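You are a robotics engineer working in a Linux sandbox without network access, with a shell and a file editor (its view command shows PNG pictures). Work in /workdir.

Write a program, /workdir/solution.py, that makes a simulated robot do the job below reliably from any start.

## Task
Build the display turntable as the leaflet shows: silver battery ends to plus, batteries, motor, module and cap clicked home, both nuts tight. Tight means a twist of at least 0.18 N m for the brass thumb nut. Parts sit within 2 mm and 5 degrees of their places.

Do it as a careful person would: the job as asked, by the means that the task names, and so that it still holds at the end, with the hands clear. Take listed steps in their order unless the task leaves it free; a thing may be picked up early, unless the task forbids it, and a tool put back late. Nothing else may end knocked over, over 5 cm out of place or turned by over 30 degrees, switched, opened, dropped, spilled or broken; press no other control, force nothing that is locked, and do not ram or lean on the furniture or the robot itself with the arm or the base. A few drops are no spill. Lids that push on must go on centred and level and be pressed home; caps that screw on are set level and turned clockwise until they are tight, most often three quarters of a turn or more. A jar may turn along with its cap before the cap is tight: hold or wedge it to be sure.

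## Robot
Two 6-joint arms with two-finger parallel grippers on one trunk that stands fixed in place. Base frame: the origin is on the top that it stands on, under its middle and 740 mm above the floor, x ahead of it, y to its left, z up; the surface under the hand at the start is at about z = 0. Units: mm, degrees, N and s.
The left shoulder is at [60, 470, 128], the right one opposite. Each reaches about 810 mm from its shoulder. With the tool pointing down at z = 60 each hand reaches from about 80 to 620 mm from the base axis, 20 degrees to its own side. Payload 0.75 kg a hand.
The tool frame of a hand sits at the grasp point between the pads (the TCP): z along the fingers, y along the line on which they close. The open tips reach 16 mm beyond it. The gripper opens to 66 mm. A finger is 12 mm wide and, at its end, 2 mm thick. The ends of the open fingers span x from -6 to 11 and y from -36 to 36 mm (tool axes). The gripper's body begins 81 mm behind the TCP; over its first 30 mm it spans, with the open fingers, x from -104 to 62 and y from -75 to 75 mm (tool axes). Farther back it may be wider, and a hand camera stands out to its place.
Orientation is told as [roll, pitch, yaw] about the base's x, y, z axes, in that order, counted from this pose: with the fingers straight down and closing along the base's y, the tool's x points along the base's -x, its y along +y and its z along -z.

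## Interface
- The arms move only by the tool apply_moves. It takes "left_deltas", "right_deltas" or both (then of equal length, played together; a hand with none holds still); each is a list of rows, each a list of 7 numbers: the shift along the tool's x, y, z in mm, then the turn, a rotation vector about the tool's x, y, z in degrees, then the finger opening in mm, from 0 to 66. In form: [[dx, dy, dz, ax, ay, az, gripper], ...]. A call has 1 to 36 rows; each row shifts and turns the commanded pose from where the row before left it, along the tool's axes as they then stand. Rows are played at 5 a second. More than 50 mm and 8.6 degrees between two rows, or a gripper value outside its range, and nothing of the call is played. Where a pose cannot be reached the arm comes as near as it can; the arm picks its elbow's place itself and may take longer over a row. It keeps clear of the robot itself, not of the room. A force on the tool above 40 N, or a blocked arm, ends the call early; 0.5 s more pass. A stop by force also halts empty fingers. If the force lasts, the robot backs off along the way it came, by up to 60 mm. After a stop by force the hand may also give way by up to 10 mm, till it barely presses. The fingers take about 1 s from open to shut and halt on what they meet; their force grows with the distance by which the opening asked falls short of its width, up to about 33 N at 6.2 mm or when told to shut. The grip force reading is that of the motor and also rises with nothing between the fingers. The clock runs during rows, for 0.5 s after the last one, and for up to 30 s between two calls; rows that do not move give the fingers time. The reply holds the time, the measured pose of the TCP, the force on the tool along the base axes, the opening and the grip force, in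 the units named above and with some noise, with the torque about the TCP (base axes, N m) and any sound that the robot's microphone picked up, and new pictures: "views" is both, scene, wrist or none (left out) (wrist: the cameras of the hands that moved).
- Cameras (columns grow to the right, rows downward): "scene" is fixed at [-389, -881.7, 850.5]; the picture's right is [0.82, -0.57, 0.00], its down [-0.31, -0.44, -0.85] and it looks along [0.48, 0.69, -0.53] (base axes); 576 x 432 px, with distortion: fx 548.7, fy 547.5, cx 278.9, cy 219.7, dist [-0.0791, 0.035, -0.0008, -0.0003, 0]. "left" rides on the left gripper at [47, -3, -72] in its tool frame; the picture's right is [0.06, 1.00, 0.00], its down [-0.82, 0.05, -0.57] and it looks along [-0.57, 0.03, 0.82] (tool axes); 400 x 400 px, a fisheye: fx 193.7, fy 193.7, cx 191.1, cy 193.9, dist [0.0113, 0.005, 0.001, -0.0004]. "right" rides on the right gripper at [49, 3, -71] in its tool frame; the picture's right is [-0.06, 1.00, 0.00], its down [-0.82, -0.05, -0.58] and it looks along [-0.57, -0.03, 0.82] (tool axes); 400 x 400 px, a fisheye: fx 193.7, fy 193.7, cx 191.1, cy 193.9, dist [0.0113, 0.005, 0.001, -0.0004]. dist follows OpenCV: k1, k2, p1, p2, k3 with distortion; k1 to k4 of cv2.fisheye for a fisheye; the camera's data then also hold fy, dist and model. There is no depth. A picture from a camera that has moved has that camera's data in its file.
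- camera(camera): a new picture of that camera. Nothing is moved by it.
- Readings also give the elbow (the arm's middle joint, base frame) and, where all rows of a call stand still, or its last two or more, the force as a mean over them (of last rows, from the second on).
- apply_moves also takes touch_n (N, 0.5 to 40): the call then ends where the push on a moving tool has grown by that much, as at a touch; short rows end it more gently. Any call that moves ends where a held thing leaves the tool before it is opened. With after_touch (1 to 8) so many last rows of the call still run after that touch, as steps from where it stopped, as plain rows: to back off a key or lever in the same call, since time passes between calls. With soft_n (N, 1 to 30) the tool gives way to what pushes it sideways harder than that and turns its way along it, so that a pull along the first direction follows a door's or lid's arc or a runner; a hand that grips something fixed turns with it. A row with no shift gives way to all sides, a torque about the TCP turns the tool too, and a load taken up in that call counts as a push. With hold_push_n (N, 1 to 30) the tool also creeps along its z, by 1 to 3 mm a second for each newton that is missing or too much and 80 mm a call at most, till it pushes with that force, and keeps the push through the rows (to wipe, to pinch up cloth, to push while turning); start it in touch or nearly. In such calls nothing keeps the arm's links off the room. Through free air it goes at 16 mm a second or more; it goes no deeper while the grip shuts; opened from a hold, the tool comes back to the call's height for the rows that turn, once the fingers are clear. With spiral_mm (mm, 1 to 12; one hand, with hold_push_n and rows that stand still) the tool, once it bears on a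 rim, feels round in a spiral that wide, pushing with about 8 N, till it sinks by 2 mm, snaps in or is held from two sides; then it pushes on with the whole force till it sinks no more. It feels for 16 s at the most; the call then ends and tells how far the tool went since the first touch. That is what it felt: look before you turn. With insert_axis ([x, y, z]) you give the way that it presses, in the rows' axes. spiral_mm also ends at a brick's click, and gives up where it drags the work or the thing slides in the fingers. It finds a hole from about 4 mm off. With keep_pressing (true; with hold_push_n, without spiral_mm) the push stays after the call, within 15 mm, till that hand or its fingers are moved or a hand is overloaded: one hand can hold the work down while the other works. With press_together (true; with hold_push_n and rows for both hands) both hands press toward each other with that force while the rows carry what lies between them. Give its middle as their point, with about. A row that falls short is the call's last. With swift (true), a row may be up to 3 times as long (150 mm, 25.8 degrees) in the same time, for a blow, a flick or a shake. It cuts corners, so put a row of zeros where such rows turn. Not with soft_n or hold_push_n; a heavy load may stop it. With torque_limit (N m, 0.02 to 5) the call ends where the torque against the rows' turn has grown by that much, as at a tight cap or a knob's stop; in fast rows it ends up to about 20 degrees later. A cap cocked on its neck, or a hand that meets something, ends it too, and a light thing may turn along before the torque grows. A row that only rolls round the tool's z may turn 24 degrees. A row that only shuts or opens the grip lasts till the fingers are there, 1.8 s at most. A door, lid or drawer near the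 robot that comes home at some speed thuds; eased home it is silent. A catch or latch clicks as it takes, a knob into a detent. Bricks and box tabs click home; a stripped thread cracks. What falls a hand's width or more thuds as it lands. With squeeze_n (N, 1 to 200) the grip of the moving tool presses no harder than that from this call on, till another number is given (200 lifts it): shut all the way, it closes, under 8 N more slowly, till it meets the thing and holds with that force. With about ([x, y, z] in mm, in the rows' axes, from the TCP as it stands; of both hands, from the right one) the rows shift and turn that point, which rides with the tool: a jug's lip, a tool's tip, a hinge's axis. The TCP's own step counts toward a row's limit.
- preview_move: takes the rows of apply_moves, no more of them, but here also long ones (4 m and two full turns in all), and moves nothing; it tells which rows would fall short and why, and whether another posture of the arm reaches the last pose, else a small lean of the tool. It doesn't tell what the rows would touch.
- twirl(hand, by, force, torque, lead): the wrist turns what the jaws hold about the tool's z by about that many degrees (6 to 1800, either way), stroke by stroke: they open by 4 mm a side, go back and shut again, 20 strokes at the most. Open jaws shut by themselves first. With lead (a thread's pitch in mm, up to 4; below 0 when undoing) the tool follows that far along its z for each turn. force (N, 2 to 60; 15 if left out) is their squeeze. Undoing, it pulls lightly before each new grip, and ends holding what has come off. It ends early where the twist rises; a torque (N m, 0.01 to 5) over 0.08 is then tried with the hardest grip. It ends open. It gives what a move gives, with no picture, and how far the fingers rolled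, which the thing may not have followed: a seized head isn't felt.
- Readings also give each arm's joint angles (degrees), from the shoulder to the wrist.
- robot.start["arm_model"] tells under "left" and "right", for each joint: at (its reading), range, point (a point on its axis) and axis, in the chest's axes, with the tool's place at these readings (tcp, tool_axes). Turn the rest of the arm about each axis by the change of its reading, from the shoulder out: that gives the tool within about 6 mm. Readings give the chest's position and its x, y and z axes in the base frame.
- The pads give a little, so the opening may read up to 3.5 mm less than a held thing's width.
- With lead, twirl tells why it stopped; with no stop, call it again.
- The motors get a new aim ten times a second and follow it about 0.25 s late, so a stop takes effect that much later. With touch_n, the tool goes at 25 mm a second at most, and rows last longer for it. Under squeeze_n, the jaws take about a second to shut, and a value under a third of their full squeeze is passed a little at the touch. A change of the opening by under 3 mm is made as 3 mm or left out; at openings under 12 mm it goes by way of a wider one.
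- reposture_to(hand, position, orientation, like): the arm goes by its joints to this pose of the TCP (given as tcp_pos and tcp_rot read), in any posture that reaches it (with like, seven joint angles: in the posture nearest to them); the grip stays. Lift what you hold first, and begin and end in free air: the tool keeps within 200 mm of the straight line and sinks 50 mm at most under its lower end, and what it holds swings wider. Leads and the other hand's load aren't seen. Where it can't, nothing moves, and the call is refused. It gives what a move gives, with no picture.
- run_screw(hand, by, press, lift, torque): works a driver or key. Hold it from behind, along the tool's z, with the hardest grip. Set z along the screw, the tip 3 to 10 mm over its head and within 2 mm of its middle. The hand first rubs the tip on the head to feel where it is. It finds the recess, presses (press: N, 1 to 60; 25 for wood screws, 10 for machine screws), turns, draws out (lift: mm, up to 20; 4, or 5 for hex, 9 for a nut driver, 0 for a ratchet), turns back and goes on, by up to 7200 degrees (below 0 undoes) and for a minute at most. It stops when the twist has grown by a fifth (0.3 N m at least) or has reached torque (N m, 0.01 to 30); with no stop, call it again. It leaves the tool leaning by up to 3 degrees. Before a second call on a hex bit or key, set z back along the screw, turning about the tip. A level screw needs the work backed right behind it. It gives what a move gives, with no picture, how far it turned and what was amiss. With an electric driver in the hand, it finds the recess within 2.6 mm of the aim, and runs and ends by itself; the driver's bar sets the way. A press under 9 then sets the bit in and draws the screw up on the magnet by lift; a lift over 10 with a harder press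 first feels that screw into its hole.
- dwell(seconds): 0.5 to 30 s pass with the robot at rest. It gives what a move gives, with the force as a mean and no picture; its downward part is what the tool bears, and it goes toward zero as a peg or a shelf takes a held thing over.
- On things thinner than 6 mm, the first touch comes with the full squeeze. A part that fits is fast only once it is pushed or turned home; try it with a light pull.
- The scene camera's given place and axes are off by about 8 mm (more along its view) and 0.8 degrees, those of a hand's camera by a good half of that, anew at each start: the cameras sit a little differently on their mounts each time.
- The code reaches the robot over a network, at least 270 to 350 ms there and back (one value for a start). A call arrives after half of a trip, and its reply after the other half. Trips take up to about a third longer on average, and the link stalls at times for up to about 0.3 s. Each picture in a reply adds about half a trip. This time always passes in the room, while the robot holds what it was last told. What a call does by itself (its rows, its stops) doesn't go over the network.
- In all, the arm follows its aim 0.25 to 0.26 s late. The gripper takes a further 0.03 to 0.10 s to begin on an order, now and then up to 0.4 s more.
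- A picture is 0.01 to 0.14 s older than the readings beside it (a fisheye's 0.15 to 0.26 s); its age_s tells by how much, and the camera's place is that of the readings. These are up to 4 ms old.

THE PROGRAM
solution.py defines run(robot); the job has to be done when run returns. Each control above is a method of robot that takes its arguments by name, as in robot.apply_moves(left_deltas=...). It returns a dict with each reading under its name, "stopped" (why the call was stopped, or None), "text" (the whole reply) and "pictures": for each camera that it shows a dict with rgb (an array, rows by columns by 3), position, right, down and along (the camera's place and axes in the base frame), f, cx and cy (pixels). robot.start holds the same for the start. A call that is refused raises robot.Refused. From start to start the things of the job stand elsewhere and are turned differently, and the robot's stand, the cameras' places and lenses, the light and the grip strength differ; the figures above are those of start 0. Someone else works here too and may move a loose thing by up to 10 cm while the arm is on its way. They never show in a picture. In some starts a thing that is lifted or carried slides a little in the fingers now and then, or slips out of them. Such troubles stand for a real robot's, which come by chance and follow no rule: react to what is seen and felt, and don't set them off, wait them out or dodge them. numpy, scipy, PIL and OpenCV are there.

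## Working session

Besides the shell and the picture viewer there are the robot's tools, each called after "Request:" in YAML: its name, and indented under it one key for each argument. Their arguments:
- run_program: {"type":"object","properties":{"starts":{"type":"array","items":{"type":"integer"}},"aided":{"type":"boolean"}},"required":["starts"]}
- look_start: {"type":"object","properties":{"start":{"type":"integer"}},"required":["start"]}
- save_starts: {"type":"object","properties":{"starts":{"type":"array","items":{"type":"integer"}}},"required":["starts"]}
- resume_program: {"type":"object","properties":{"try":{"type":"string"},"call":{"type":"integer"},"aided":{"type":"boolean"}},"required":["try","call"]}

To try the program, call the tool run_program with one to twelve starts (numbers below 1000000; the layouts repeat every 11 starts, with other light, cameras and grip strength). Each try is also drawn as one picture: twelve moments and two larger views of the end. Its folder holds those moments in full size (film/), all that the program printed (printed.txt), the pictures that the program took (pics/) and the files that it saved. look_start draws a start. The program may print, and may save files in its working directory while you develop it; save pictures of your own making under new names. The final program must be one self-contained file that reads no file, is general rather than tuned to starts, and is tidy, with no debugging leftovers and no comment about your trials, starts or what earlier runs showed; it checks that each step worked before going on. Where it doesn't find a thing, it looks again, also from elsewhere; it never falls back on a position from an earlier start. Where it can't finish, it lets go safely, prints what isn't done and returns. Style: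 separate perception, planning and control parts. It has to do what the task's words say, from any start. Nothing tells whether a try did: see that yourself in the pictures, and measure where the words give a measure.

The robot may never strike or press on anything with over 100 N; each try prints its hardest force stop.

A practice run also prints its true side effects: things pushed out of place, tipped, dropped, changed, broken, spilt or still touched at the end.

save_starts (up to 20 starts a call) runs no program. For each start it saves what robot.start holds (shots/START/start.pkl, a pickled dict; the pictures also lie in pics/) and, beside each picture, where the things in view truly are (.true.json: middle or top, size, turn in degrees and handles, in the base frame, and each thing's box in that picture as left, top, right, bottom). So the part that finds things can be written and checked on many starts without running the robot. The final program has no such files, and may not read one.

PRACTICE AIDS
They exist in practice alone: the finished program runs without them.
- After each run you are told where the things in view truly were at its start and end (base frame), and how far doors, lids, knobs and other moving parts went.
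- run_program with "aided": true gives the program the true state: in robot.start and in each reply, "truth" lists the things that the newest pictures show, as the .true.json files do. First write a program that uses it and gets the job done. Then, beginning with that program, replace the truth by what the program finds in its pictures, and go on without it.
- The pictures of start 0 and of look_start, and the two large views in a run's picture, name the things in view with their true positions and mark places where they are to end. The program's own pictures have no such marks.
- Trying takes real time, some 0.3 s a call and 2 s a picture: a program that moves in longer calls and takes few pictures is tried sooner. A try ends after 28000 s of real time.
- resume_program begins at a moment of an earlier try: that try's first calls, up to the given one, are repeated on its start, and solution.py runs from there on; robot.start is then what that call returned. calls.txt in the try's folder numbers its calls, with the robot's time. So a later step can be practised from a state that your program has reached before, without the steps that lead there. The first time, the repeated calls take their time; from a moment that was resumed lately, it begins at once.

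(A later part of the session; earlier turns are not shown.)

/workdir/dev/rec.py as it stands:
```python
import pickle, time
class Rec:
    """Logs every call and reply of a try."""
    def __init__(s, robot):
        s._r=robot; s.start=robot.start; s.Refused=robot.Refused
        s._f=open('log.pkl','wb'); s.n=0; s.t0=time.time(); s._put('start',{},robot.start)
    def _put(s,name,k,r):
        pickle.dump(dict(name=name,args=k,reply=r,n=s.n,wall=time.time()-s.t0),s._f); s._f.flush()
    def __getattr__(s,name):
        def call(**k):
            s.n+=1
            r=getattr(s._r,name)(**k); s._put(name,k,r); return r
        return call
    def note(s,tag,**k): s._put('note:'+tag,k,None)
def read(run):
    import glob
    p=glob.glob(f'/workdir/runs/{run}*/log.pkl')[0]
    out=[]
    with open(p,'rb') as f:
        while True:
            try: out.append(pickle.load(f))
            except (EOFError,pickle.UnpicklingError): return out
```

```bash
cd /workdir && wc -l src/*.py && cat build.py && cat dev/m_full.py
```

```text
    26 src/00_head.py
     8 src/05_log.py
   322 src/10_geometry.py
    98 src/15_chain.py
   194 src/20_kit.py
   120 src/25_workplace.py
   335 src/30_perception.py
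   379 src/35_finding.py
   334 src/40_planning.py
   257 src/50_control.py
   252 src/60_crew.py
   388 src/70_builder.py
  2713 total
"""build.py [dev_main.py]: concatenates src/*.py into solution.py (with a dev main appended) and dev/lib.py"""
import glob,sys
text='\n\n'.join(open(f).read() for f in sorted(glob.glob('/workdir/src/*.py')))
open('/workdir/dev/lib.py','w').write(text)
if len(sys.argv)>1: text+='\n\nimport sys; sys.path.insert(0,"/workdir/dev")\n'+open(sys.argv[1]).read()
open('/workdir/solution.py','w').write(text)
from rec import Rec
import pickle, json, glob, time, traceback
WORDS={'battery':BATTERY,'module':MODULE,'motor':MOTOR,'white':WHITE,'yellow':YELLOW,'blue':BLUE,'red d':RED,'top plate':PLATE,'nut':NUT,'ball':BALL,'platter':PLATTER,'cap':CAP}
class Pk(pickle.Pickler):
    def persistent_id(s,o):
        if isinstance(o,Kind): return ('kind',o.name)
        if isinstance(o,Rec): return ('robot',)
        if isinstance(o,type) and o.__name__ in globals() and globals()[o.__name__] is o and o is not Rec and o.__module__==Kind.__module__: return ('class',o.__name__)
    def reducer_override(s,o):
        if type(o).__module__==Kind.__module__ and not isinstance(o,type) and hasattr(o,'__dict__'):
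            d={k:v for k,v in o.__dict__.items() if k not in('_slopes','clear','staggers')}|({'_slopes':{}} if isinstance(o,Picture) else {})
            return object.__new__,(type(o),),d
        return NotImplemented
def load(robot,run,tag):
    class U(pickle.Unpickler):
        def persistent_load(s,i): return robot if i[0]=='robot' else globals()[i[1]] if i[0]=='class' else [k for k in WORDS.values() if k.name==i[1]][0]
    return U(open(glob.glob(f'/workdir/runs/{run}*/state_{tag}.pkl')[0],'rb')).load()
_install=Builder.install; _run=run; T0=time.time()
WP=[None]
def install(self,kind,seat):
    WP[0]=self
    robot=self.crew.arms[0].robot; i=len(LEAFLET)-len(self.steps)
    with open(f'state_{i}.pkl','wb') as f: Pk(f).dump(self)
    log('STEP',i,kind.name,'call',robot.n,'sim',max(a.reply['time_s'] for a in self.crew.arms),'wall',time.time()-T0,'cpu',time.process_time())
    _install(self,kind,seat)
Builder.install=install
CAP_S=3800; CAP_T=9; TR=[0]; _eh=Builder.empty_hands
def eh(self): TR[0]+=1; _eh(self)
Builder.empty_hands=eh
_take=Arm._take; KNOWN=('stops so far','time_s','left_','right_','chest','left joints','right joints','pictures','truth')
def take(self,reply):
    _take(self,reply)
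    if reply['time_s']>CAP_S or TR[0]>CAP_T: raise RuntimeError('DEV CAP')
    x=[l for l in reply['text'].splitlines() if not l.startswith(KNOWN)]
    if x and x!=['heard: snap'] and self.robot.n: log('  !!',self.robot.n,x,self.hand[:3,3],self.width)
Arm._take=take
def report(arm,tag):
    k=arm.load; arm.robot.note('inhand',kind=k.name,side=arm.side,grasp=arm.held,held=arm.held); TT=arm.reply.get('truth') or []
    T=[t for t in TT if any(w in t['name'] and v is k for w,v in WORDS.items()) and abs(t['centre'][2]-arm.hand[2,3])<28 and length(np.subtract(t['centre'],arm.hand[:3,3]))<50]
    C=[t for t in TT if 'chassis' in t['name']]; e=''
    if T and C:
        w=WP[0].workplace; est=carry(inverse(w.chassis)@arm.hand@arm.held,(0,0,k.height/2)); tr=turn(Z*(-90-C[0]['yaw']))@(np.array(T[0]['centre'])-(*C[0]['centre'][:2],0))
        xa=unit((inverse(w.chassis)@arm.hand)[:3,0]*(X+Y)); d=est-tr
        if length(tr[:2])<110: e=f'ERR {arm.side} {k.name}| {d[0]:.2f} {d[1]:.2f} {d[2]:.2f} {d@xa:.2f} {d@np.cross(xa,Z):.2f}'
    log('    pic',arm.robot.n,'held',arm.held[:3,3],'tilt',tilt_of(arm.hand@arm.held),'w',arm.width,[(t['centre'],t['tilt']) for t in T],e)
_slid=Handler.has_slid
def has_slid(arm,picture):
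    res=_slid(arm,picture); report(arm,'hover'); return res
Handler.has_slid=staticmethod(has_slid)
RESUME=None; UNTIL=16
def run(robot):
    robot=Rec(robot)
    try:
        if RESUME:
            b=load(robot,*RESUME); b.scout.staggers=itertools.cycle((1.0,-1.0,0.5,0.0))
            for a in b.crew.arms: a._take(robot.start); a._forget_aim(); a.opening=float(np.clip(a.width,0,66))
            while len(b.steps)>16-UNTIL: b.install(*b.steps[0]); b.steps.pop(0)
            b.withdraw()
        else: _run(robot)
    except Exception: log(traceback.format_exc()); print(traceback.format_exc()[-150:])
    import resource; log('END',robot.n,time.time()-T0,'cpu',time.process_time(),'MB',resource.getrusage(0).ru_maxrss//1000)
```

```bash
cd /workdir && cat src/00_head.py src/05_log.py && cat src/30_perception.py
```

```text
"""Builds the display turntable.

The file has five parts: geometry, the kit and its workplace, perception, planning and control.
"""

import copy
import itertools
from contextlib import suppress
from dataclasses import dataclass, replace
from functools import cached_property, lru_cache

import cv2
import numpy as np
from scipy.spatial.transform import Rotation


class Trouble(Exception):
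    """A step did not work out."""


class Misfit(Trouble):
    """A part and its seat do not meet; the chassis may not be where it was."""


class Stopped(Trouble):
    """The robot ended a move early."""
_LOG = []


def log(*words):
    np.set_printoptions(precision=2, suppress=True, linewidth=200)
    if not _LOG:
        _LOG.append(open("out.txt", "w"))
    print(*(f"{w:.2f}" if isinstance(w, float) else w for w in words), file=_LOG[0], flush=True)
# =====================================================================================
# Perception
# =====================================================================================

# Hues as log(red / green) + i log(blue / green), counted from the mat's; with the least
# share of its full hue at which a paint is taken for itself.
GREY, WOOD = 0.09 - 0.09j, 0.29 - 0.42j
HUES = {"green": (-0.43 - 0.44j, 0.25), "teal": (-0.7 - 0.04j, 0.22), "blue": (-0.29 + 0.44j, 0.3),
        "red": (1.0 - 0.18j, 0.3), "yellow": (0.3 - 1.1j, 0.55)}


def camera_pose(shot):
    axes = np.array([shot["right"], shot["down"], shot["along"]], float).T
    return pose(Rotation.from_matrix(axes).as_matrix(), shot["position"])


class Picture:
    """A picture of a hand's fisheye camera, with where the hand was."""

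    def __init__(self, shot, joints, opening, calibration):
        self.rgb = np.asarray(shot["rgb"])
        self.focal = np.array([shot["f"], shot.get("fy", shot["f"])])
        self.middle = np.array([shot["cx"], shot["cy"]])
        self.bend = np.r_[np.asarray(shot["dist"], float)[3::-1], 1.0]
        self.joints, self.fingers, self._slopes = joints, Fingers(opening), {}
        self.calibration = calibration
        self.locate(calibration)

    def locate(self, calibration):
        self.hand = calibration.hand(self.joints)
        self.camera = self.hand @ calibration.mount
        self.eye = self.camera[:3, 3]

    def from_hand(self):
        """The same picture in the hand's own frame."""
        view = copy.copy(self)
        view.hand, view.camera = np.eye(4), inverse(self.hand) @ self.camera
        view.eye = view.camera[:3, 3]
        return view

    def pixels(self, points):
        """Pixels of points that are given in the camera's frame."""
        radius = np.hypot(points[..., 0], points[..., 1])
        angle = np.arctan2(radius, points[..., 2])
        scale = angle * np.polyval(self.bend, angle ** 2) / np.maximum(radius, 1e-9)
        return self.middle + self.focal * points[..., :2] * scale[..., None]

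    def project(self, points):
        return self.pixels(carry(inverse(self.camera), points))

    def rays(self, pixels):
        flat = (np.asarray(pixels, float) - self.middle) / self.focal
        bent = angle = np.linalg.norm(flat, axis=-1, keepdims=True)
        for _ in range(5):
            angle = bent / np.polyval(self.bend, angle ** 2)
        rays = np.concatenate([unit(flat) * np.sin(angle), np.cos(angle)], -1)
        return rays @ self.camera[:3, :3].T

    def at_height(self, pixels, height):
        rays = self.rays(pixels)
        return self.eye + rays * (height - self.eye[2]) / np.minimum(rays[..., 2:], -1e-3)

    def in_frame(self, pixels):
        size = np.array(self.rgb.shape[1::-1])
        inside = ((pixels > 3) & (pixels < size - 4)).all(-1) & (pixels[..., 1] < 0.85 * size[1])
        return inside & (np.linalg.norm(pixels - self.middle, axis=-1) < 200)

    @cached_property
    def clear(self):
        """One where the picture shows the scene, and not the fingers or the lens's rim."""
        grid = np.stack(np.meshgrid(np.arange(1, 400, 4), np.arange(1, 400, 4)), -1) + 0.5
        far = self.eye + 500 * self.rays(grid.reshape(-1, 2))
        back = inverse(self.hand)
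        hidden = self.fingers.hides(carry(back, self.eye), carry(back, far), 4.0)
        clear = self.in_frame(grid) & ~hidden.reshape(grid.shape[:2])
        return cv2.resize(np.uint8(clear), self.rgb.shape[1::-1], interpolation=cv2.INTER_NEAREST)

    def plan(self, centre, size, height, scale):
        """A grid on a level plane, with rows along x, and its pixels."""
        axes = [centre[k] + (np.arange(int(size[k] / scale)) + 0.5) * scale - size[k] / 2
                for k in range(2)]
        points = np.stack([*np.meshgrid(*axes, indexing="ij"),
                           np.full((len(axes[0]), len(axes[1])), float(height))], -1)
        return points, np.float32(self.project(points))

    def paint(self, name, pixels):
        """How much these pixels, given in rows, look like a paint: from 0 to 1."""
        if name == "steel":  # it mirrors its surroundings, none of which is brass
            return 1 - self.paint("yellow", pixels)
        rgb = cv2.remap(self.rgb, np.float32(pixels), None, cv2.INTER_LINEAR).astype(np.float32)
        tone = np.log(rgb + 4) - np.float32(self.calibration.mat_tone)
        hue = (tone[..., 0] - tone[..., 1]) + 1j * (tone[..., 2] - tone[..., 1])
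        if name in HUES:
            full, least = HUES[name]
            share = (hue - GREY) / (full - GREY) * (1 + 0.5 * ramp(np.median(rgb, -1), 215, 245))
            unclipped = ramp(rgb.min(-1), 228, 205)
            return ramp(share.real, least, least + 0.15) * ramp(abs(np.angle(share)), 0.52, 0.32) * unclipped
        share = hue / WOOD
        grey = ramp(share.real, 0.07, 0.18) * ramp(share.real, 0.8, 0.5) * ramp(abs(share.imag), 0.3, 0.18)
        if name == "black":
            return grey * ramp(tone.mean(-1), 0.0, -0.3) * ramp(share.imag, -0.03, 0.05)
        return np.maximum(grey * ramp(tone.mean(-1), -1.0, -0.65), ramp(rgb.min(-1), 215, 240))

    def glare(self, pixels):
        return ramp(cv2.remap(self.rgb, np.float32(pixels), None, cv2.INTER_LINEAR)[..., :2].min(-1), 230, 245)

    def grey(self, points):
        return cv2.remap(self.rgb, np.float32(self.project(points))[None], None, cv2.INTER_LINEAR).mean(-1)

    def shows(self, pixels):
        return cv2.remap(self.clear, np.float32(pixels), None, cv2.INTER_NEAREST) > 0

    def slopes(self, blur):
        """Gradients of the linear light, and the gain that turns them into grey levels."""
        if blur not in self._slopes:
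            light = cv2.GaussianBlur((self.rgb.astype(np.float32) / 255) ** 2.2, (0, 0), blur)
            level = cv2.GaussianBlur(light, (0, 0), 1.0).mean(2) + 0.005
            self._slopes[blur] = (cv2.Scharr(light, -1, 1, 0) / 32, cv2.Scharr(light, -1, 0, 1) / 32,
                                  255 / 2.2 * level ** (1 / 2.2 - 1) * np.hypot(1, blur - 0.5))
        return self._slopes[blur]

    def edges_near(self, pixels, normals, reach, blur):
        """For each pixel, how far along its normal an edge lies, and how sure that is."""
        steps = np.arange(-int(5 * max(reach, 1)), int(5 * max(reach, 1)) + 1) * 0.5
        line = np.float32(pixels[:, None] + steps[:, None] * normals[:, None])
        dx, dy, gain = (cv2.remap(layer, line, None, cv2.INTER_CUBIC) for layer in self.slopes(blur))
        nx, ny = np.float32(normals[:, None, :1]), np.float32(normals[:, None, 1:])
        across = np.linalg.norm(dx * nx + dy * ny, axis=2)
        along = np.linalg.norm(dy * nx - dx * ny, axis=2)
        before, here, after = across[:, :-2], across[:, 1:-1], across[:, 2:]
        peak = (here > before) & (here >= after)
        place = steps[1:-1] + peak * 0.25 * (before - after) / np.minimum(
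            before - 2 * here + after, -1e-9)
        strength = np.maximum(((across - 1.5 * along) * gain)[:, 1:-1] - 2, 0)
        weight = peak * strength / (strength + 6) * np.exp(-0.5 * (place / reach) ** 2)
        total = weight.sum(1)
        return (weight * place).sum(1) / (total + 1e-9), total / (total + 0.2)


@dataclass
class Fit:
    """A shape's pose as found in pictures."""
    pose: np.ndarray
    score: float
    information: np.ndarray
    points: int


def visible_contour(shape, frame, picture, hiders):
    """The edge points of a shape at that pose which the picture can show."""
    contour = shape.contour(carry(inverse(frame), picture.eye))
    points = carry(frame, contour[0])
    seen = picture.in_frame(picture.project(points))
    if not isinstance(shape, Fingers):
        for hider, place in [(picture.fingers, picture.hand), *hiders]:
            back = inverse(place)
            seen[seen] = ~hider.hides(carry(back, picture.eye), carry(back, points[seen]), 1.2)
    return [column[seen] for column in contour]


def edge_equations(contour, frame, picture, reach, grain=0.0):
    """Offsets of the picture's edges from the contour, their weights and their Jacobian.

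    Its columns are the pose's six-vector, and a swelling of the outline by light and shade.
    """
    points, tangents, outward = contour[:3]
    to_camera = inverse(picture.camera) @ frame
    local = carry(to_camera, points)
    pixels = picture.pixels(local)
    slopes = np.stack([picture.pixels(local + 0.1 * axis) - pixels
                       for axis in to_camera[:3, :3].T], -1) * 10
    along = unit(np.einsum("nij,nj->ni", slopes, tangents))
    normals = np.c_[-along[:, 1], along[:, 0]]
    blur = max(0.5, round(2 * grain * picture.focal[0] / length(local.mean(0))) / 2)
    offsets, weights = picture.edges_near(pixels, normals, reach, blur)
    pull = np.einsum("ni,nij->nj", normals, slopes)
    swell = np.linalg.norm(pull, axis=1) * np.sign((pull * outward).sum(1))
    return offsets, weights, np.c_[pull, np.cross(points, pull) * RAD, swell]


def fit_shape(shape, guess, pictures, spread, reaches=(3, 2, 1.4, 1, 0.8), hiders=(), start=None,
              pivot=None):
    """Moves a shape from a guess onto the edges in the pictures.

    `spread` is how far the guess may be off, along and about its own axes or those of a pivot.
    """
    frame = guess if start is None else start
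    offset = np.eye(4) if pivot is None else inverse(pivot) @ guess
    to_pivot = np.kron(np.eye(2), offset[:3, :3])
    to_pivot[:3, 3:] = np.cross(offset[:3, 3], offset[:3, :3].T).T * RAD
    prior = to_pivot.T / np.square(spread, dtype=float) @ to_pivot
    information, found = np.zeros((6, 6)), np.zeros(0)
    for reach in reaches:
        contours = [(visible_contour(shape, frame, p, hiders), p) for p in pictures]
        contours = [(contour, p) for contour, p in contours if len(contour[0]) > 5]
        if not contours:
            return Fit(frame, 0.0, np.zeros((6, 6)), 0)
        for _ in range(2):
            offsets, found, jacobian = map(np.concatenate, zip(
                *(edge_equations(contour, frame, p, reach, shape.grain) for contour, p in contours)))
            weighted = jacobian.T * found / max(reach, 1) ** 2
            normal = weighted @ jacobian
            weighted = weighted[:6] - np.outer(normal[6, :6], weighted[6]) / (normal[6, 6] + shape.swell ** -2)
            information = weighted @ jacobian[:, :6]
            back = np.kron(np.eye(2), frame[:3, :3].T @ guess[:3, :3])
            step = np.linalg.solve(information + back @ prior @ back.T,
                                   weighted @ offsets - back @ prior @ gap(guess, frame))
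            frame = frame @ nudge(step)
    return Fit(frame, float(found.mean()), information, len(found))


def chassis_guesses(picture):
    """Rough poses of the chassis: a dark deck in a pale surround, with a teal socket."""
    scale = 2.5
    points, pixels = picture.plan((350, 20), (560, 760), DECK, scale)
    rgb, clear = cv2.remap(picture.rgb, pixels, None, cv2.INTER_LINEAR), picture.shows(pixels)
    if clear.sum() < 2000:
        return []
    tone = np.log(rgb.astype(np.float32) + 8)
    bright = tone.mean(2)
    dark = np.clip((np.percentile(bright[clear], 70) - 0.22 - bright) / 0.15, -1, 1) * clear
    teal = tone[..., 1] - tone[..., 0]
    teal = cv2.GaussianBlur(np.clip((teal - cv2.medianBlur(np.uint8(np.clip(
        teal * 100 + 128, 0, 255)), 15) / np.float32(100) + 1.28) / 0.15, 0, 1) * clear, (0, 0), 3)
    grid = np.stack(np.meshgrid(*[(np.arange(121) - 60) * scale] * 2, indexing="ij"), -1)
    guesses = []
    for yaw in range(0, 360, 8):
        local = grid @ turn(Z * yaw)[:2, :2]
        beyond = (abs(local) - (75, 95)).max(-1)
        deck = np.float32((beyond < 0) & (beyond > -35)) - ((beyond > 0) & (beyond < 25))
        socket = np.float32((abs(local - (53, 19.5)) < (12, 18)).all(-1))
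        score = (cv2.filter2D(np.float32(dark), -1, deck / abs(deck).sum())
                 + 2 * cv2.filter2D(np.float32(teal), -1, socket / socket.sum()))
        best = np.unravel_index(score.argmax(), score.shape)
        guesses.append((score[best], shift(*points[best][:2], 0) @ spin(yaw)))
    return [guess for _, guess in sorted(guesses, key=lambda item: -item[0])[:4]]


def search_chassis(picture, guesses):
    """The best fit of the chassis from rough guesses, or None."""
    fits = []
    for guess in guesses:
        for step in ((0, 0), (8, 0), (-8, 0), (0, 8), (0, -8)):
            fits.append(fit_shape(CHASSIS, guess @ shift(*step, 0), [picture], (30, 30, 10, 4, 4, 8),
                                  (7, 5, 4, 3, 2, 1.4, 1, 0.8)))
            if fits[-1].score > 0.62 and fits[-1].points > 250:
                return fits[-1]
    best = max(fits, key=lambda fit: fit.score * (fit.points > 250), default=None)
    return best if best and best.score > 0.5 and best.points > 250 else None


def commonest_tone(tones):
    hues = tones - tones.mean(1, keepdims=True)
    usual = np.median(hues, 0)
    for spread in (0.1, 0.05, 0.03, 0.03):
        weights = np.exp(-0.5 * np.square((hues - usual) / spread).sum(1)) + 1e-12
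        usual = weights @ hues / weights.sum()
    return weights @ tones / weights.sum()


class Calibration:
    """What an arm's readings are off by, learnt from pictures of the chassis and the fingers.

    The unknowns are the six joints' zeros, the camera's seat, and the chassis's x, y and yaw.
    """

    SPREAD = np.array([0.01, 1.0, 1.0, 3, 3, 3, 4, 4, 4, 0.4, 0.4, 0.4, 1e3, 1e3, 1e2])

    def __init__(self, chain, mount):
        self.chain, self.given_mount = chain, mount
        self.chassis_views, self.finger_views, self.mat_samples = [], [], []
        self.mat_tone = None
        self.adopt(np.zeros(15))

    def adopt(self, values):
        self.values = values
        self.zeros = values[:6]
        self.mount = self.given_mount @ nudge(values[6:12])
        self.chassis = shift(values[12], values[13], 0) @ spin(values[14])

    def hand(self, joints):
        return self.chain.forward(joints + self.zeros)

    @staticmethod
    def _whitener(fit, noise):
        """Weights for a fit's six-vector, given noise that the picture knows nothing of."""
        cover = np.linalg.inv(fit.information + 1e-6 * np.eye(6)) + np.diag(np.square(noise))
        return np.linalg.cholesky(np.linalg.inv(cover)).T

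    def add_chassis(self, picture, fit):
        if not self.chassis_views:
            self.adopt(np.r_[self.values[:12], fit.pose[:2, 3], heading(fit.pose[:3, 0])])
        self.chassis_views.append((picture.joints, inverse(picture.camera) @ fit.pose,
                                   self._whitener(fit, [0.2] * 3 + [0.06] * 3)))
        grid = itertools.product(np.linspace(-140, 140, 29), np.linspace(-300, 300, 61), [BOARD_TOP])
        around = [point for point in grid if abs(point[0]) > 90 or abs(point[1]) > 110]
        pixels = np.float32(picture.project(carry(fit.pose, around))[None])
        colours = cv2.remap(picture.rgb, pixels, None, cv2.INTER_LINEAR)[picture.shows(pixels)]
        self.mat_samples.append(np.log(colours + 4.0))
        self.mat_tone = commonest_tone(np.vstack(self.mat_samples))

    def add_fingers(self, picture, fit):
        self.finger_views.append((inverse(picture.camera) @ fit.pose,
                                  self._whitener(fit, [0.3] * 3 + [0.3] * 3)))

    def solve(self):
        def residuals(values):
            self.adopt(values)
            parts = [values / self.SPREAD]
            for joints, seen, weights in self.chassis_views:
                parts.append(weights @ gap(self.hand(joints) @ self.mount @ seen, self.chassis))
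            for seen, weights in self.finger_views:
                parts.append(weights @ gap(self.mount @ seen, np.eye(4)))
            return np.concatenate(parts)

        values = self.values
        for round_ in range(4):
            errors = residuals(values)
            slopes = np.stack([residuals(values + 1e-3 * way) - errors
                               for way in np.eye(len(values))], 1) / 1e-3
            weights = np.ones(len(errors))
            for _ in range(4 if round_ else 1):
                step = -np.linalg.solve(slopes.T * weights @ slopes, slopes.T * weights @ errors)
                weights[len(values):] = 1 / (1 + ((errors + slopes @ step)[len(values):] / 3) ** 2)
            values = values + step
        self.adopt(values)


def find_fingers(picture):
    """Where the fingers truly are before the camera, or None."""
    starts = [picture.hand @ shift(x, y, 0) for x in (0, 4, -4) for y in (0, 4, -4)]
    fits = [fit_shape(picture.fingers, picture.hand, [picture], (5, 5, 5, 0.5, 0.5, 0.5),
                      (6, 4, 3, 2, 1.4, 1), start=start) for start in starts]
    best = max(fits, key=lambda fit: fit.score)
    return best if best.score > 0.5 else None
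```

```bash
cd /workdir && cat src/70_builder.py
```

```text
class Handler:
    """Picks parts up, brings them to places and lets them go."""

    NUDGING, PUSHING = 11.0, 33.0  # N
    MOUTH = 6.3  # mm over its seat: a part that is lower than this is not just standing on a rim

    def __init__(self, crew, scout):
        self.crew, self.scout = crew, scout
        self.origin = None  # where the last part was picked up

    @property
    def workplace(self):
        return self.crew.workplace

    def pick(self, arm, part, grip):
        kind, workplace = part.kind, self.workplace
        workplace.mishaps.append(part.pose @ grip)
        hover = within_reach(workplace, arm, moved(part.pose @ grip, 45 * way_out(part, grip)))
        opening = widest_opening(workplace, hover, kind.span(grip), (30, 20, 14, 9), part)
        if not track(part, self.crew.travel(arm, hover, opening, look=True)):
            raise Trouble(f"the {kind.name} has moved")
        self._straddle(arm, part, grip)
        opening = arm.opening
        arm.set_opening(0)
        pictures = [arm.look()]
        log("  closed", arm.width, arm.force)
        if not -3.5 < arm.width - kind.span(grip) < 1.5:
            arm.set_opening(opening)
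            raise Trouble(f"the fingers missed the {kind.name}")
        workplace.forget(part)
        arm.load, arm.held, self.origin = kind, squared_up(kind, inverse(arm.hand) @ part.pose), part.pose
        pictures.append(arm.rise(30, look=True))
        arm.check_hold()
        arm.held = find_grasp(kind, arm.held, pictures)
        workplace.mishaps.pop()

    def _straddle(self, arm, part, grip):
        """Brings the open fingers down on both sides of a part, stopping short of the ground."""
        for _ in range(3):
            goal, way = part.pose @ grip, way_out(part, grip)
            opening = widest_opening(self.workplace, goal, part.kind.span(grip), (16, 12, 9), part)
            short = np.clip(1 - self.workplace.from_ground(carry(goal, Fingers(opening).surface())).min(), 0, 2.5)
            arm.go(moved(goal, 22 * way), opening, stride=14)
            arm.approach(goal, PAD, 15, short, way)
            is_there = track(part, arm.look(), between_fingers=True)
            miss = (arm.miss(part.pose @ grip, PAD) + short * way) @ arm.hand[:3, :3]
            log("  miss", miss, arm.force)
            if is_there and (abs(miss) < (1.8, 3.5, 2.5)).all():
                return
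            arm.rise(22, way=way)
            if not is_there:
                raise Trouble(f"the {part.kind.name} has moved")
        raise Trouble(f"the fingers do not get down to the {part.kind.name}")

    @staticmethod
    def has_slid(arm, picture):
        """Looks at the load, and once more if it seems to have slid; notes how it sits now."""
        arm.check_hold()
        if find_slide(arm.load, arm.held, [picture]) is None:
            return False
        held = find_slide(arm.load, arm.held, [picture, arm.rise(15, look=True)])
        if held is not None:
            log("  SLID", gap(arm.held, held))
            arm.held = held
        return held is not None

    def bring(self, arm, targets, height):
        """Takes the load to some height over one of these poses; returns that one, and a picture."""
        for _ in range(3):
            hands = [target @ inverse(arm.held) for target in targets]
            goal = easiest(self.workplace, arm, hands, arm.span + 4, slack=2.0)[1]
            if goal is None:
                raise Trouble(f"the {arm.load.name} cannot be put there as it is held")
            target = goal @ arm.held
            picture = self.crew.travel(arm, within_reach(self.workplace, arm, moved(goal, height * Z)), look=True)
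            if not self.has_slid(arm, picture):
                break
        return target, picture

    def put_down(self, arm, targets):
        """Sets the load down on the bench at one of these poses."""
        target, _ = self.bring(arm, targets, 26)
        arm.approach(target @ inverse(arm.held), arm.held[:3, 3], 18, 4)
        self.let_down(arm)

    def let_down(self, arm):
        """Lowers the load where it is till something bears it, and lets it go."""
        skin = carry(arm.hand @ arm.held, arm.load.shape.skin)
        drop = (skin[:, 2] - self.workplace.floor(skin)).min()
        arm.heard = ""
        arm.descend(moved(arm.hand, -drop * Z), arm.held[:3, 3], -6, steering=0, stride=2)
        part = Part(arm.load, arm.hand @ arm.held)
        self.release(arm)
        self.workplace.note([part])

    def release(self, arm):
        opening = widest_opening(self.workplace, arm.hand, arm.span, (16, 12, 9, 6))
        arm.load = None
        arm.relax()
        arm.set_opening(opening)
        arm.rise(30)

    def insert(self, arm, seat):
        """Puts the load into its seat on the chassis."""
        kind, workplace = arm.load, self.workplace
        hover = kind.guide + kind.overhang + 24
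        for peck in pecks(kind):
            target, picture = self.bring(arm, turns_of(workplace.chassis @ seat @ peck, kind.symmetry), hover)
            tried = inverse(workplace.chassis) @ target
            self.scout.sight_seat(arm, seat, picture)
            target, is_in = workplace.chassis @ tried, False
            with suppress(Stopped):
                is_in = self._line_up(arm, target, hover - 8) and self._enter(arm, target)
            if is_in or arm.has_lost_load():
                return self.release(arm)
            arm.rise(max(hover - (arm.hand @ arm.held - target)[2, 3], 2))
        raise Misfit(f"the {kind.name} does not go into its place")

    @staticmethod
    def _line_up(arm, target, height):
        """Brings the load down to just over what it goes on; tells whether it is in line there."""
        goal, point, guide = target @ inverse(arm.held), arm.held[:3, 3], arm.load.guide
        for _ in range(3):
            arm.approach(goal, point, height, guide + 1.5)
            log("  at", -arm.miss(goal, point))
            if length(arm.miss(goal, point)[:2]) < 1.1:
                return True
            arm.rise(height - guide + 3)
        return False

    def _enter(self, arm, target):
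        """Lets the load down, and pushes it if it has to click; tells whether it went on."""
        kind, goal, point = arm.load, target @ inverse(arm.held), arm.held[:3, 3]
        height = arm.descend(goal, point, -3.5 if kind.clicks else kind.standoff - 3, steering=0, stride=2)
        log("  down", height, arm.heard)
        if arm.has_lost_load():
            return False
        if not kind.clicks:
            return height < max(kind.standoff + 2.1, 4.5)
        with suppress(Stopped):
            if height < kind.guide + 1 and arm.push(goal, point, self.NUDGING, self.MOUTH) <= self.MOUTH:
                arm.push(goal, point, self.PUSHING)
        return "snap" in arm.heard or -arm.miss(goal, point)[2] < 1.5

    def press_home(self, arm, kind, seat):
        """Presses a part that stands in its seat with the shut fingertips; tells whether it is home."""
        crown = self.workplace.chassis @ seat @ shift(*kind.crown)
        hands = [turned @ spin(90) @ pitch(lean) @ pose(POINTING_DOWN) @ shift(*-Fingers.TIP)
                 for turned in turns_of(crown, 2 if kind.length else 24) for lean in LEANS[:5]]
        goal = easiest(self.workplace, arm, hands, 0, slack=2.0)[1]
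        if goal is None:
            raise Trouble(f"the {kind.name} cannot be pressed")
        self.crew.travel(arm, within_reach(self.workplace, arm, moved(goal, (kind.guide + 24) * Z)), 0)
        with suppress(Stopped):
            arm.approach(goal, Fingers.TIP, kind.guide + 16, -3)
            arm.push(goal, Fingers.TIP, self.PUSHING)
        height = -arm.miss(goal, Fingers.TIP)[2]
        arm.relax()
        arm.rise(25)
        return "snap" in arm.heard or height < 1.5


class NutDriver:
    """Turns a thumb nut down its stud with the wrist, and tight."""

    STROKE = 300.0       # degrees
    SINKS = 0.8          # mm a stroke
    TIGHT = 0.31         # N m as read; a third of it is the wrist's own friction
    AMPLE = 0.36
    GRIP = np.array([0.0, 0.0, Fingers.TIP_Z + NUT.tips + 1])  # the nut's underside, from the tool

    def __init__(self, crew, scout, seat):
        self.crew, self.scout, self.seat = crew, scout, seat
        self.arm = crew.nearest(self.foot)

    @property
    def foot(self):
        return carry(self.crew.workplace.chassis, self.seat[:3, 3])

    def drive(self):
        self.run_down(np.clip(self.height(), 0.3, NUT.standoff))
        twist = self.tighten()
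        if self.height() > 2.5 or twist < self.TIGHT:
            raise Trouble("the nut is not tight")
        return True

    def height(self):
        """How far the nut stands over the plate."""
        error = self.scout.seat_error(self.arm, NUT, self.seat)
        if error is None:
            raise Trouble("the nut is not to be seen on its stud")
        return error[2]

    def hand_at(self, height, roll):
        return aimed(self.arm, self.foot + height * Z, self.GRIP, roll)

    def come_down(self, height, roll):
        arm, goal = self.arm, self.hand_at(height, roll)
        hover = within_reach(self.crew.workplace, arm, moved(goal, 26 * Z))
        self.crew.travel(arm, hover, NUT.width + 16)
        arm.approach(goal, self.GRIP, 16, 1)

    def grip(self, height):
        arm = self.arm
        for leeway in (1.2, 1.2, 1.5, 2, 2.5, 2.5):
            goal = self.hand_at(height, roll_of(arm, arm.hand))
            if length(arm.miss(goal, self.GRIP)) > leeway:
                arm.align(goal, self.GRIP, onward=0 * Z)
        log("  grip", -arm.miss(goal, self.GRIP))
        arm.set_opening(0)
        if not -3.5 < arm.width - NUT.width < 1.5:
            self.let_go()
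            raise Trouble("the fingers missed the nut")
        arm.bear_down(arm.hand, self.GRIP, 3)

    def let_go(self):
        self.arm.relax(NUT.width + 16)

    def run_down(self, height):
        """Turns the nut till it meets resistance."""
        arm = self.arm
        self.come_down(height, self.STROKE / 2)
        for _ in range(12):
            self.grip(height)
            try:
                arm.roll(self.STROKE, rate=23 if height > 2 else 12, torque_limit=0.08)
            except Stopped:
                log("  snug", height, carry(arm.hand, self.GRIP) - self.foot, arm.joints[5], arm.torque[2], arm.width)
                self.let_go()
                return arm.rise(20)
            log("  stroke", height, carry(arm.hand, self.GRIP) - self.foot, arm.joints[5], arm.torque[2], arm.width)
            self.let_go()
            height = max(height - self.SINKS, 0.3)
            arm.roll(-self.STROKE)
        arm.rise(20)
        raise Trouble("the nut does not run down its thread")

    def tighten(self):
        """Short twists, since the hand rolls off a nut that no longer turns; returns the hardest."""
        arm, hardest = self.arm, 0.0
        self.come_down(0.3, 30)
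        for _ in range(4):
            self.grip(0.3)
            for _ in range(3):
                arm.roll(5, rate=3, still=0)
                log("  twist", arm.torque[2], (arm.aim - arm.joints) @ arm.chain.clockwise, carry(arm.hand, self.GRIP) - self.foot, arm.width)
                hardest = max(hardest, arm.torque[2])
            self.let_go()
            if hardest > self.AMPLE:
                break
        arm.rise(20)
        return hardest


class Builder:
    """Works through the leaflet, step by step."""

    def __init__(self, robot):
        self.crew = Crew(robot)
        self.scout = Scout(self.crew)
        self.handler = Handler(self.crew, self.scout)
        self.steps = list(LEAFLET)

    @property
    def workplace(self):
        return self.crew.workplace

    def build(self):
        self.scout.get_bearings()
        self.scout.survey()
        while self.steps:
            self.install(*self.steps[0])
            self.steps.pop(0)

    def install(self, kind, seat):
        if kind is PLATTER:
            seat = seat @ self.persist(self.scout.shaft_turn, 3)
        seat = self.persist(lambda: self.deliver(kind, seat), 15)
        if kind is NUT:
            self.persist(NutDriver(self.crew, self.scout, seat).drive, 3)
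        self.workplace.add_built(Part(kind, self.workplace.chassis @ seat))

    def persist(self, action, attempts):
        """Repeats an action till it returns a result."""
        troubles = []
        for _ in range(attempts):
            try:
                result = action()
                if result is not None:
                    return result
            except Trouble as trouble:
                print(f"Trying again: {trouble}.")
                log("TROUBLE", trouble)
                troubles.append(trouble)
                self.empty_hands()
                if isinstance(trouble, Misfit):
                    self.scout.find_chassis_again()
                if len(troubles) % 4 == 0:
                    self.scout.look_afresh(self.steps[0][0])
        raise troubles[-1] if troubles else Trouble("a part does not get nearer to its seat")

    def deliver(self, kind, seat):
        """Takes a part toward its seat; once it is there, returns the pose it has on the chassis."""
        arm, part = self.choose(kind, seat)
        part = self.scout.inspect(arm, part)
        targets = turns_of(self.workplace.chassis @ seat, kind.symmetry)
        way = plan_delivery(self.workplace, arm, self.crew.arms, part, targets)
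        log("PLAN", kind.name, arm.side, way.cost, way.grip is not None and (angle_between(way.grip[:3, 2], -Z) // 1, kind.span(way.grip)), way.stopovers and (way.stopovers[0][:3, 3], tilt_of(way.stopovers[0])))
        if way.grip is None:
            self.workplace.forget_around(part)
            raise Trouble(f"no way to grip the {kind.name} is free")
        self.handler.pick(arm, part, way.grip)
        if way.stopovers:
            return self.handler.put_down(arm, way.stopovers)
        self.handler.insert(arm, seat)
        return self.confirm(arm, kind, seat)

    def confirm(self, arm, kind, seat):
        """Looks whether a part is in its seat, and presses it home if it has not clicked.

        Returns its pose on the chassis.
        """
        has_clicked = kind.clicks and "snap" in arm.heard
        is_home = has_clicked or not kind.clicks
        for _ in range(3):
            with suppress(Trouble):
                error = self.scout.seat_error(arm, kind, seat)
                if error is not None and not is_home:
                    is_home = self.handler.press_home(arm, kind, seat)
                elif error is not None and (kind.clicks or kind.tolerates(error)):
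                    return seat @ levelled(nudge(error)) if kind.is_large else seat
        log("NOT SEATED?")
        if has_clicked:
            print(f"The {kind.name} has clicked, though the pictures do not confirm that it is in its seat.")
            return seat
        self.scout.look_around(kind, carry(self.workplace.chassis, seat[:3, 3]))
        raise Trouble(f"the {kind.name} has not stayed in its seat")

    def choose(self, kind, seat):
        """The arm and the part that suit a step best."""
        for _ in range(2):
            if not self.workplace.candidates(kind):
                self.scout.hunt(kind)
        pairs = [(arm, part) for part in self.workplace.candidates(kind) for arm in self.crew.arms]
        if not pairs:
            raise Trouble(f"no {kind.name} is to be seen")
        targets = turns_of(self.workplace.chassis @ seat, kind.symmetry)

        def cost(pair):
            arm, part = pair
            direct = plan_carry(self.workplace, arm, part, targets, 2 * RELAY_COST).cost
            return min(direct, RELAY_COST + 1 + length(part.position - arm.chain.shoulder) / 200)

        return min(pairs, key=cost)

    def empty_hands(self):
        """After a trouble: puts down a part that is still held, and looks where a lost one fell."""
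        for arm in self.crew.arms:
            spots = free_spots(self.workplace, Part(arm.load, arm.hand), [arm])[:3] if arm.load else []
            for targets in [*(turns_of(spot, 24) for spot in spots), [self.handler.origin]]:
                if arm.load and not arm.has_lost_load():
                    with suppress(Trouble):
                        self.handler.put_down(arm, targets)
            if arm.has_lost_load():
                kind, below = arm.load, (arm.hand @ arm.held)[:3, 3] * (X + Y)
                log("LOST", arm.load.name, arm.hand[:3, 3], carry(inverse(self.workplace.chassis), below))
                arm.load = None
                self.scout.look_around(kind, below + BOARD_TOP * Z)
            elif arm.load:
                self.handler.let_down(arm)

    def withdraw(self):
        with suppress(Trouble):
            self.empty_hands()
        for arm in self.crew.arms:
            with suppress(Trouble):
                self.crew.park(arm)


def run(robot):
    builder = Builder(robot)
    try:
        builder.build()
    except (Trouble, robot.Refused) as trouble:
        print(f"Stopped: {trouble}.")
        print("Not done:", ", ".join(kind.name for kind, _ in builder.steps))
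    if builder.workplace:
        builder.withdraw()
```

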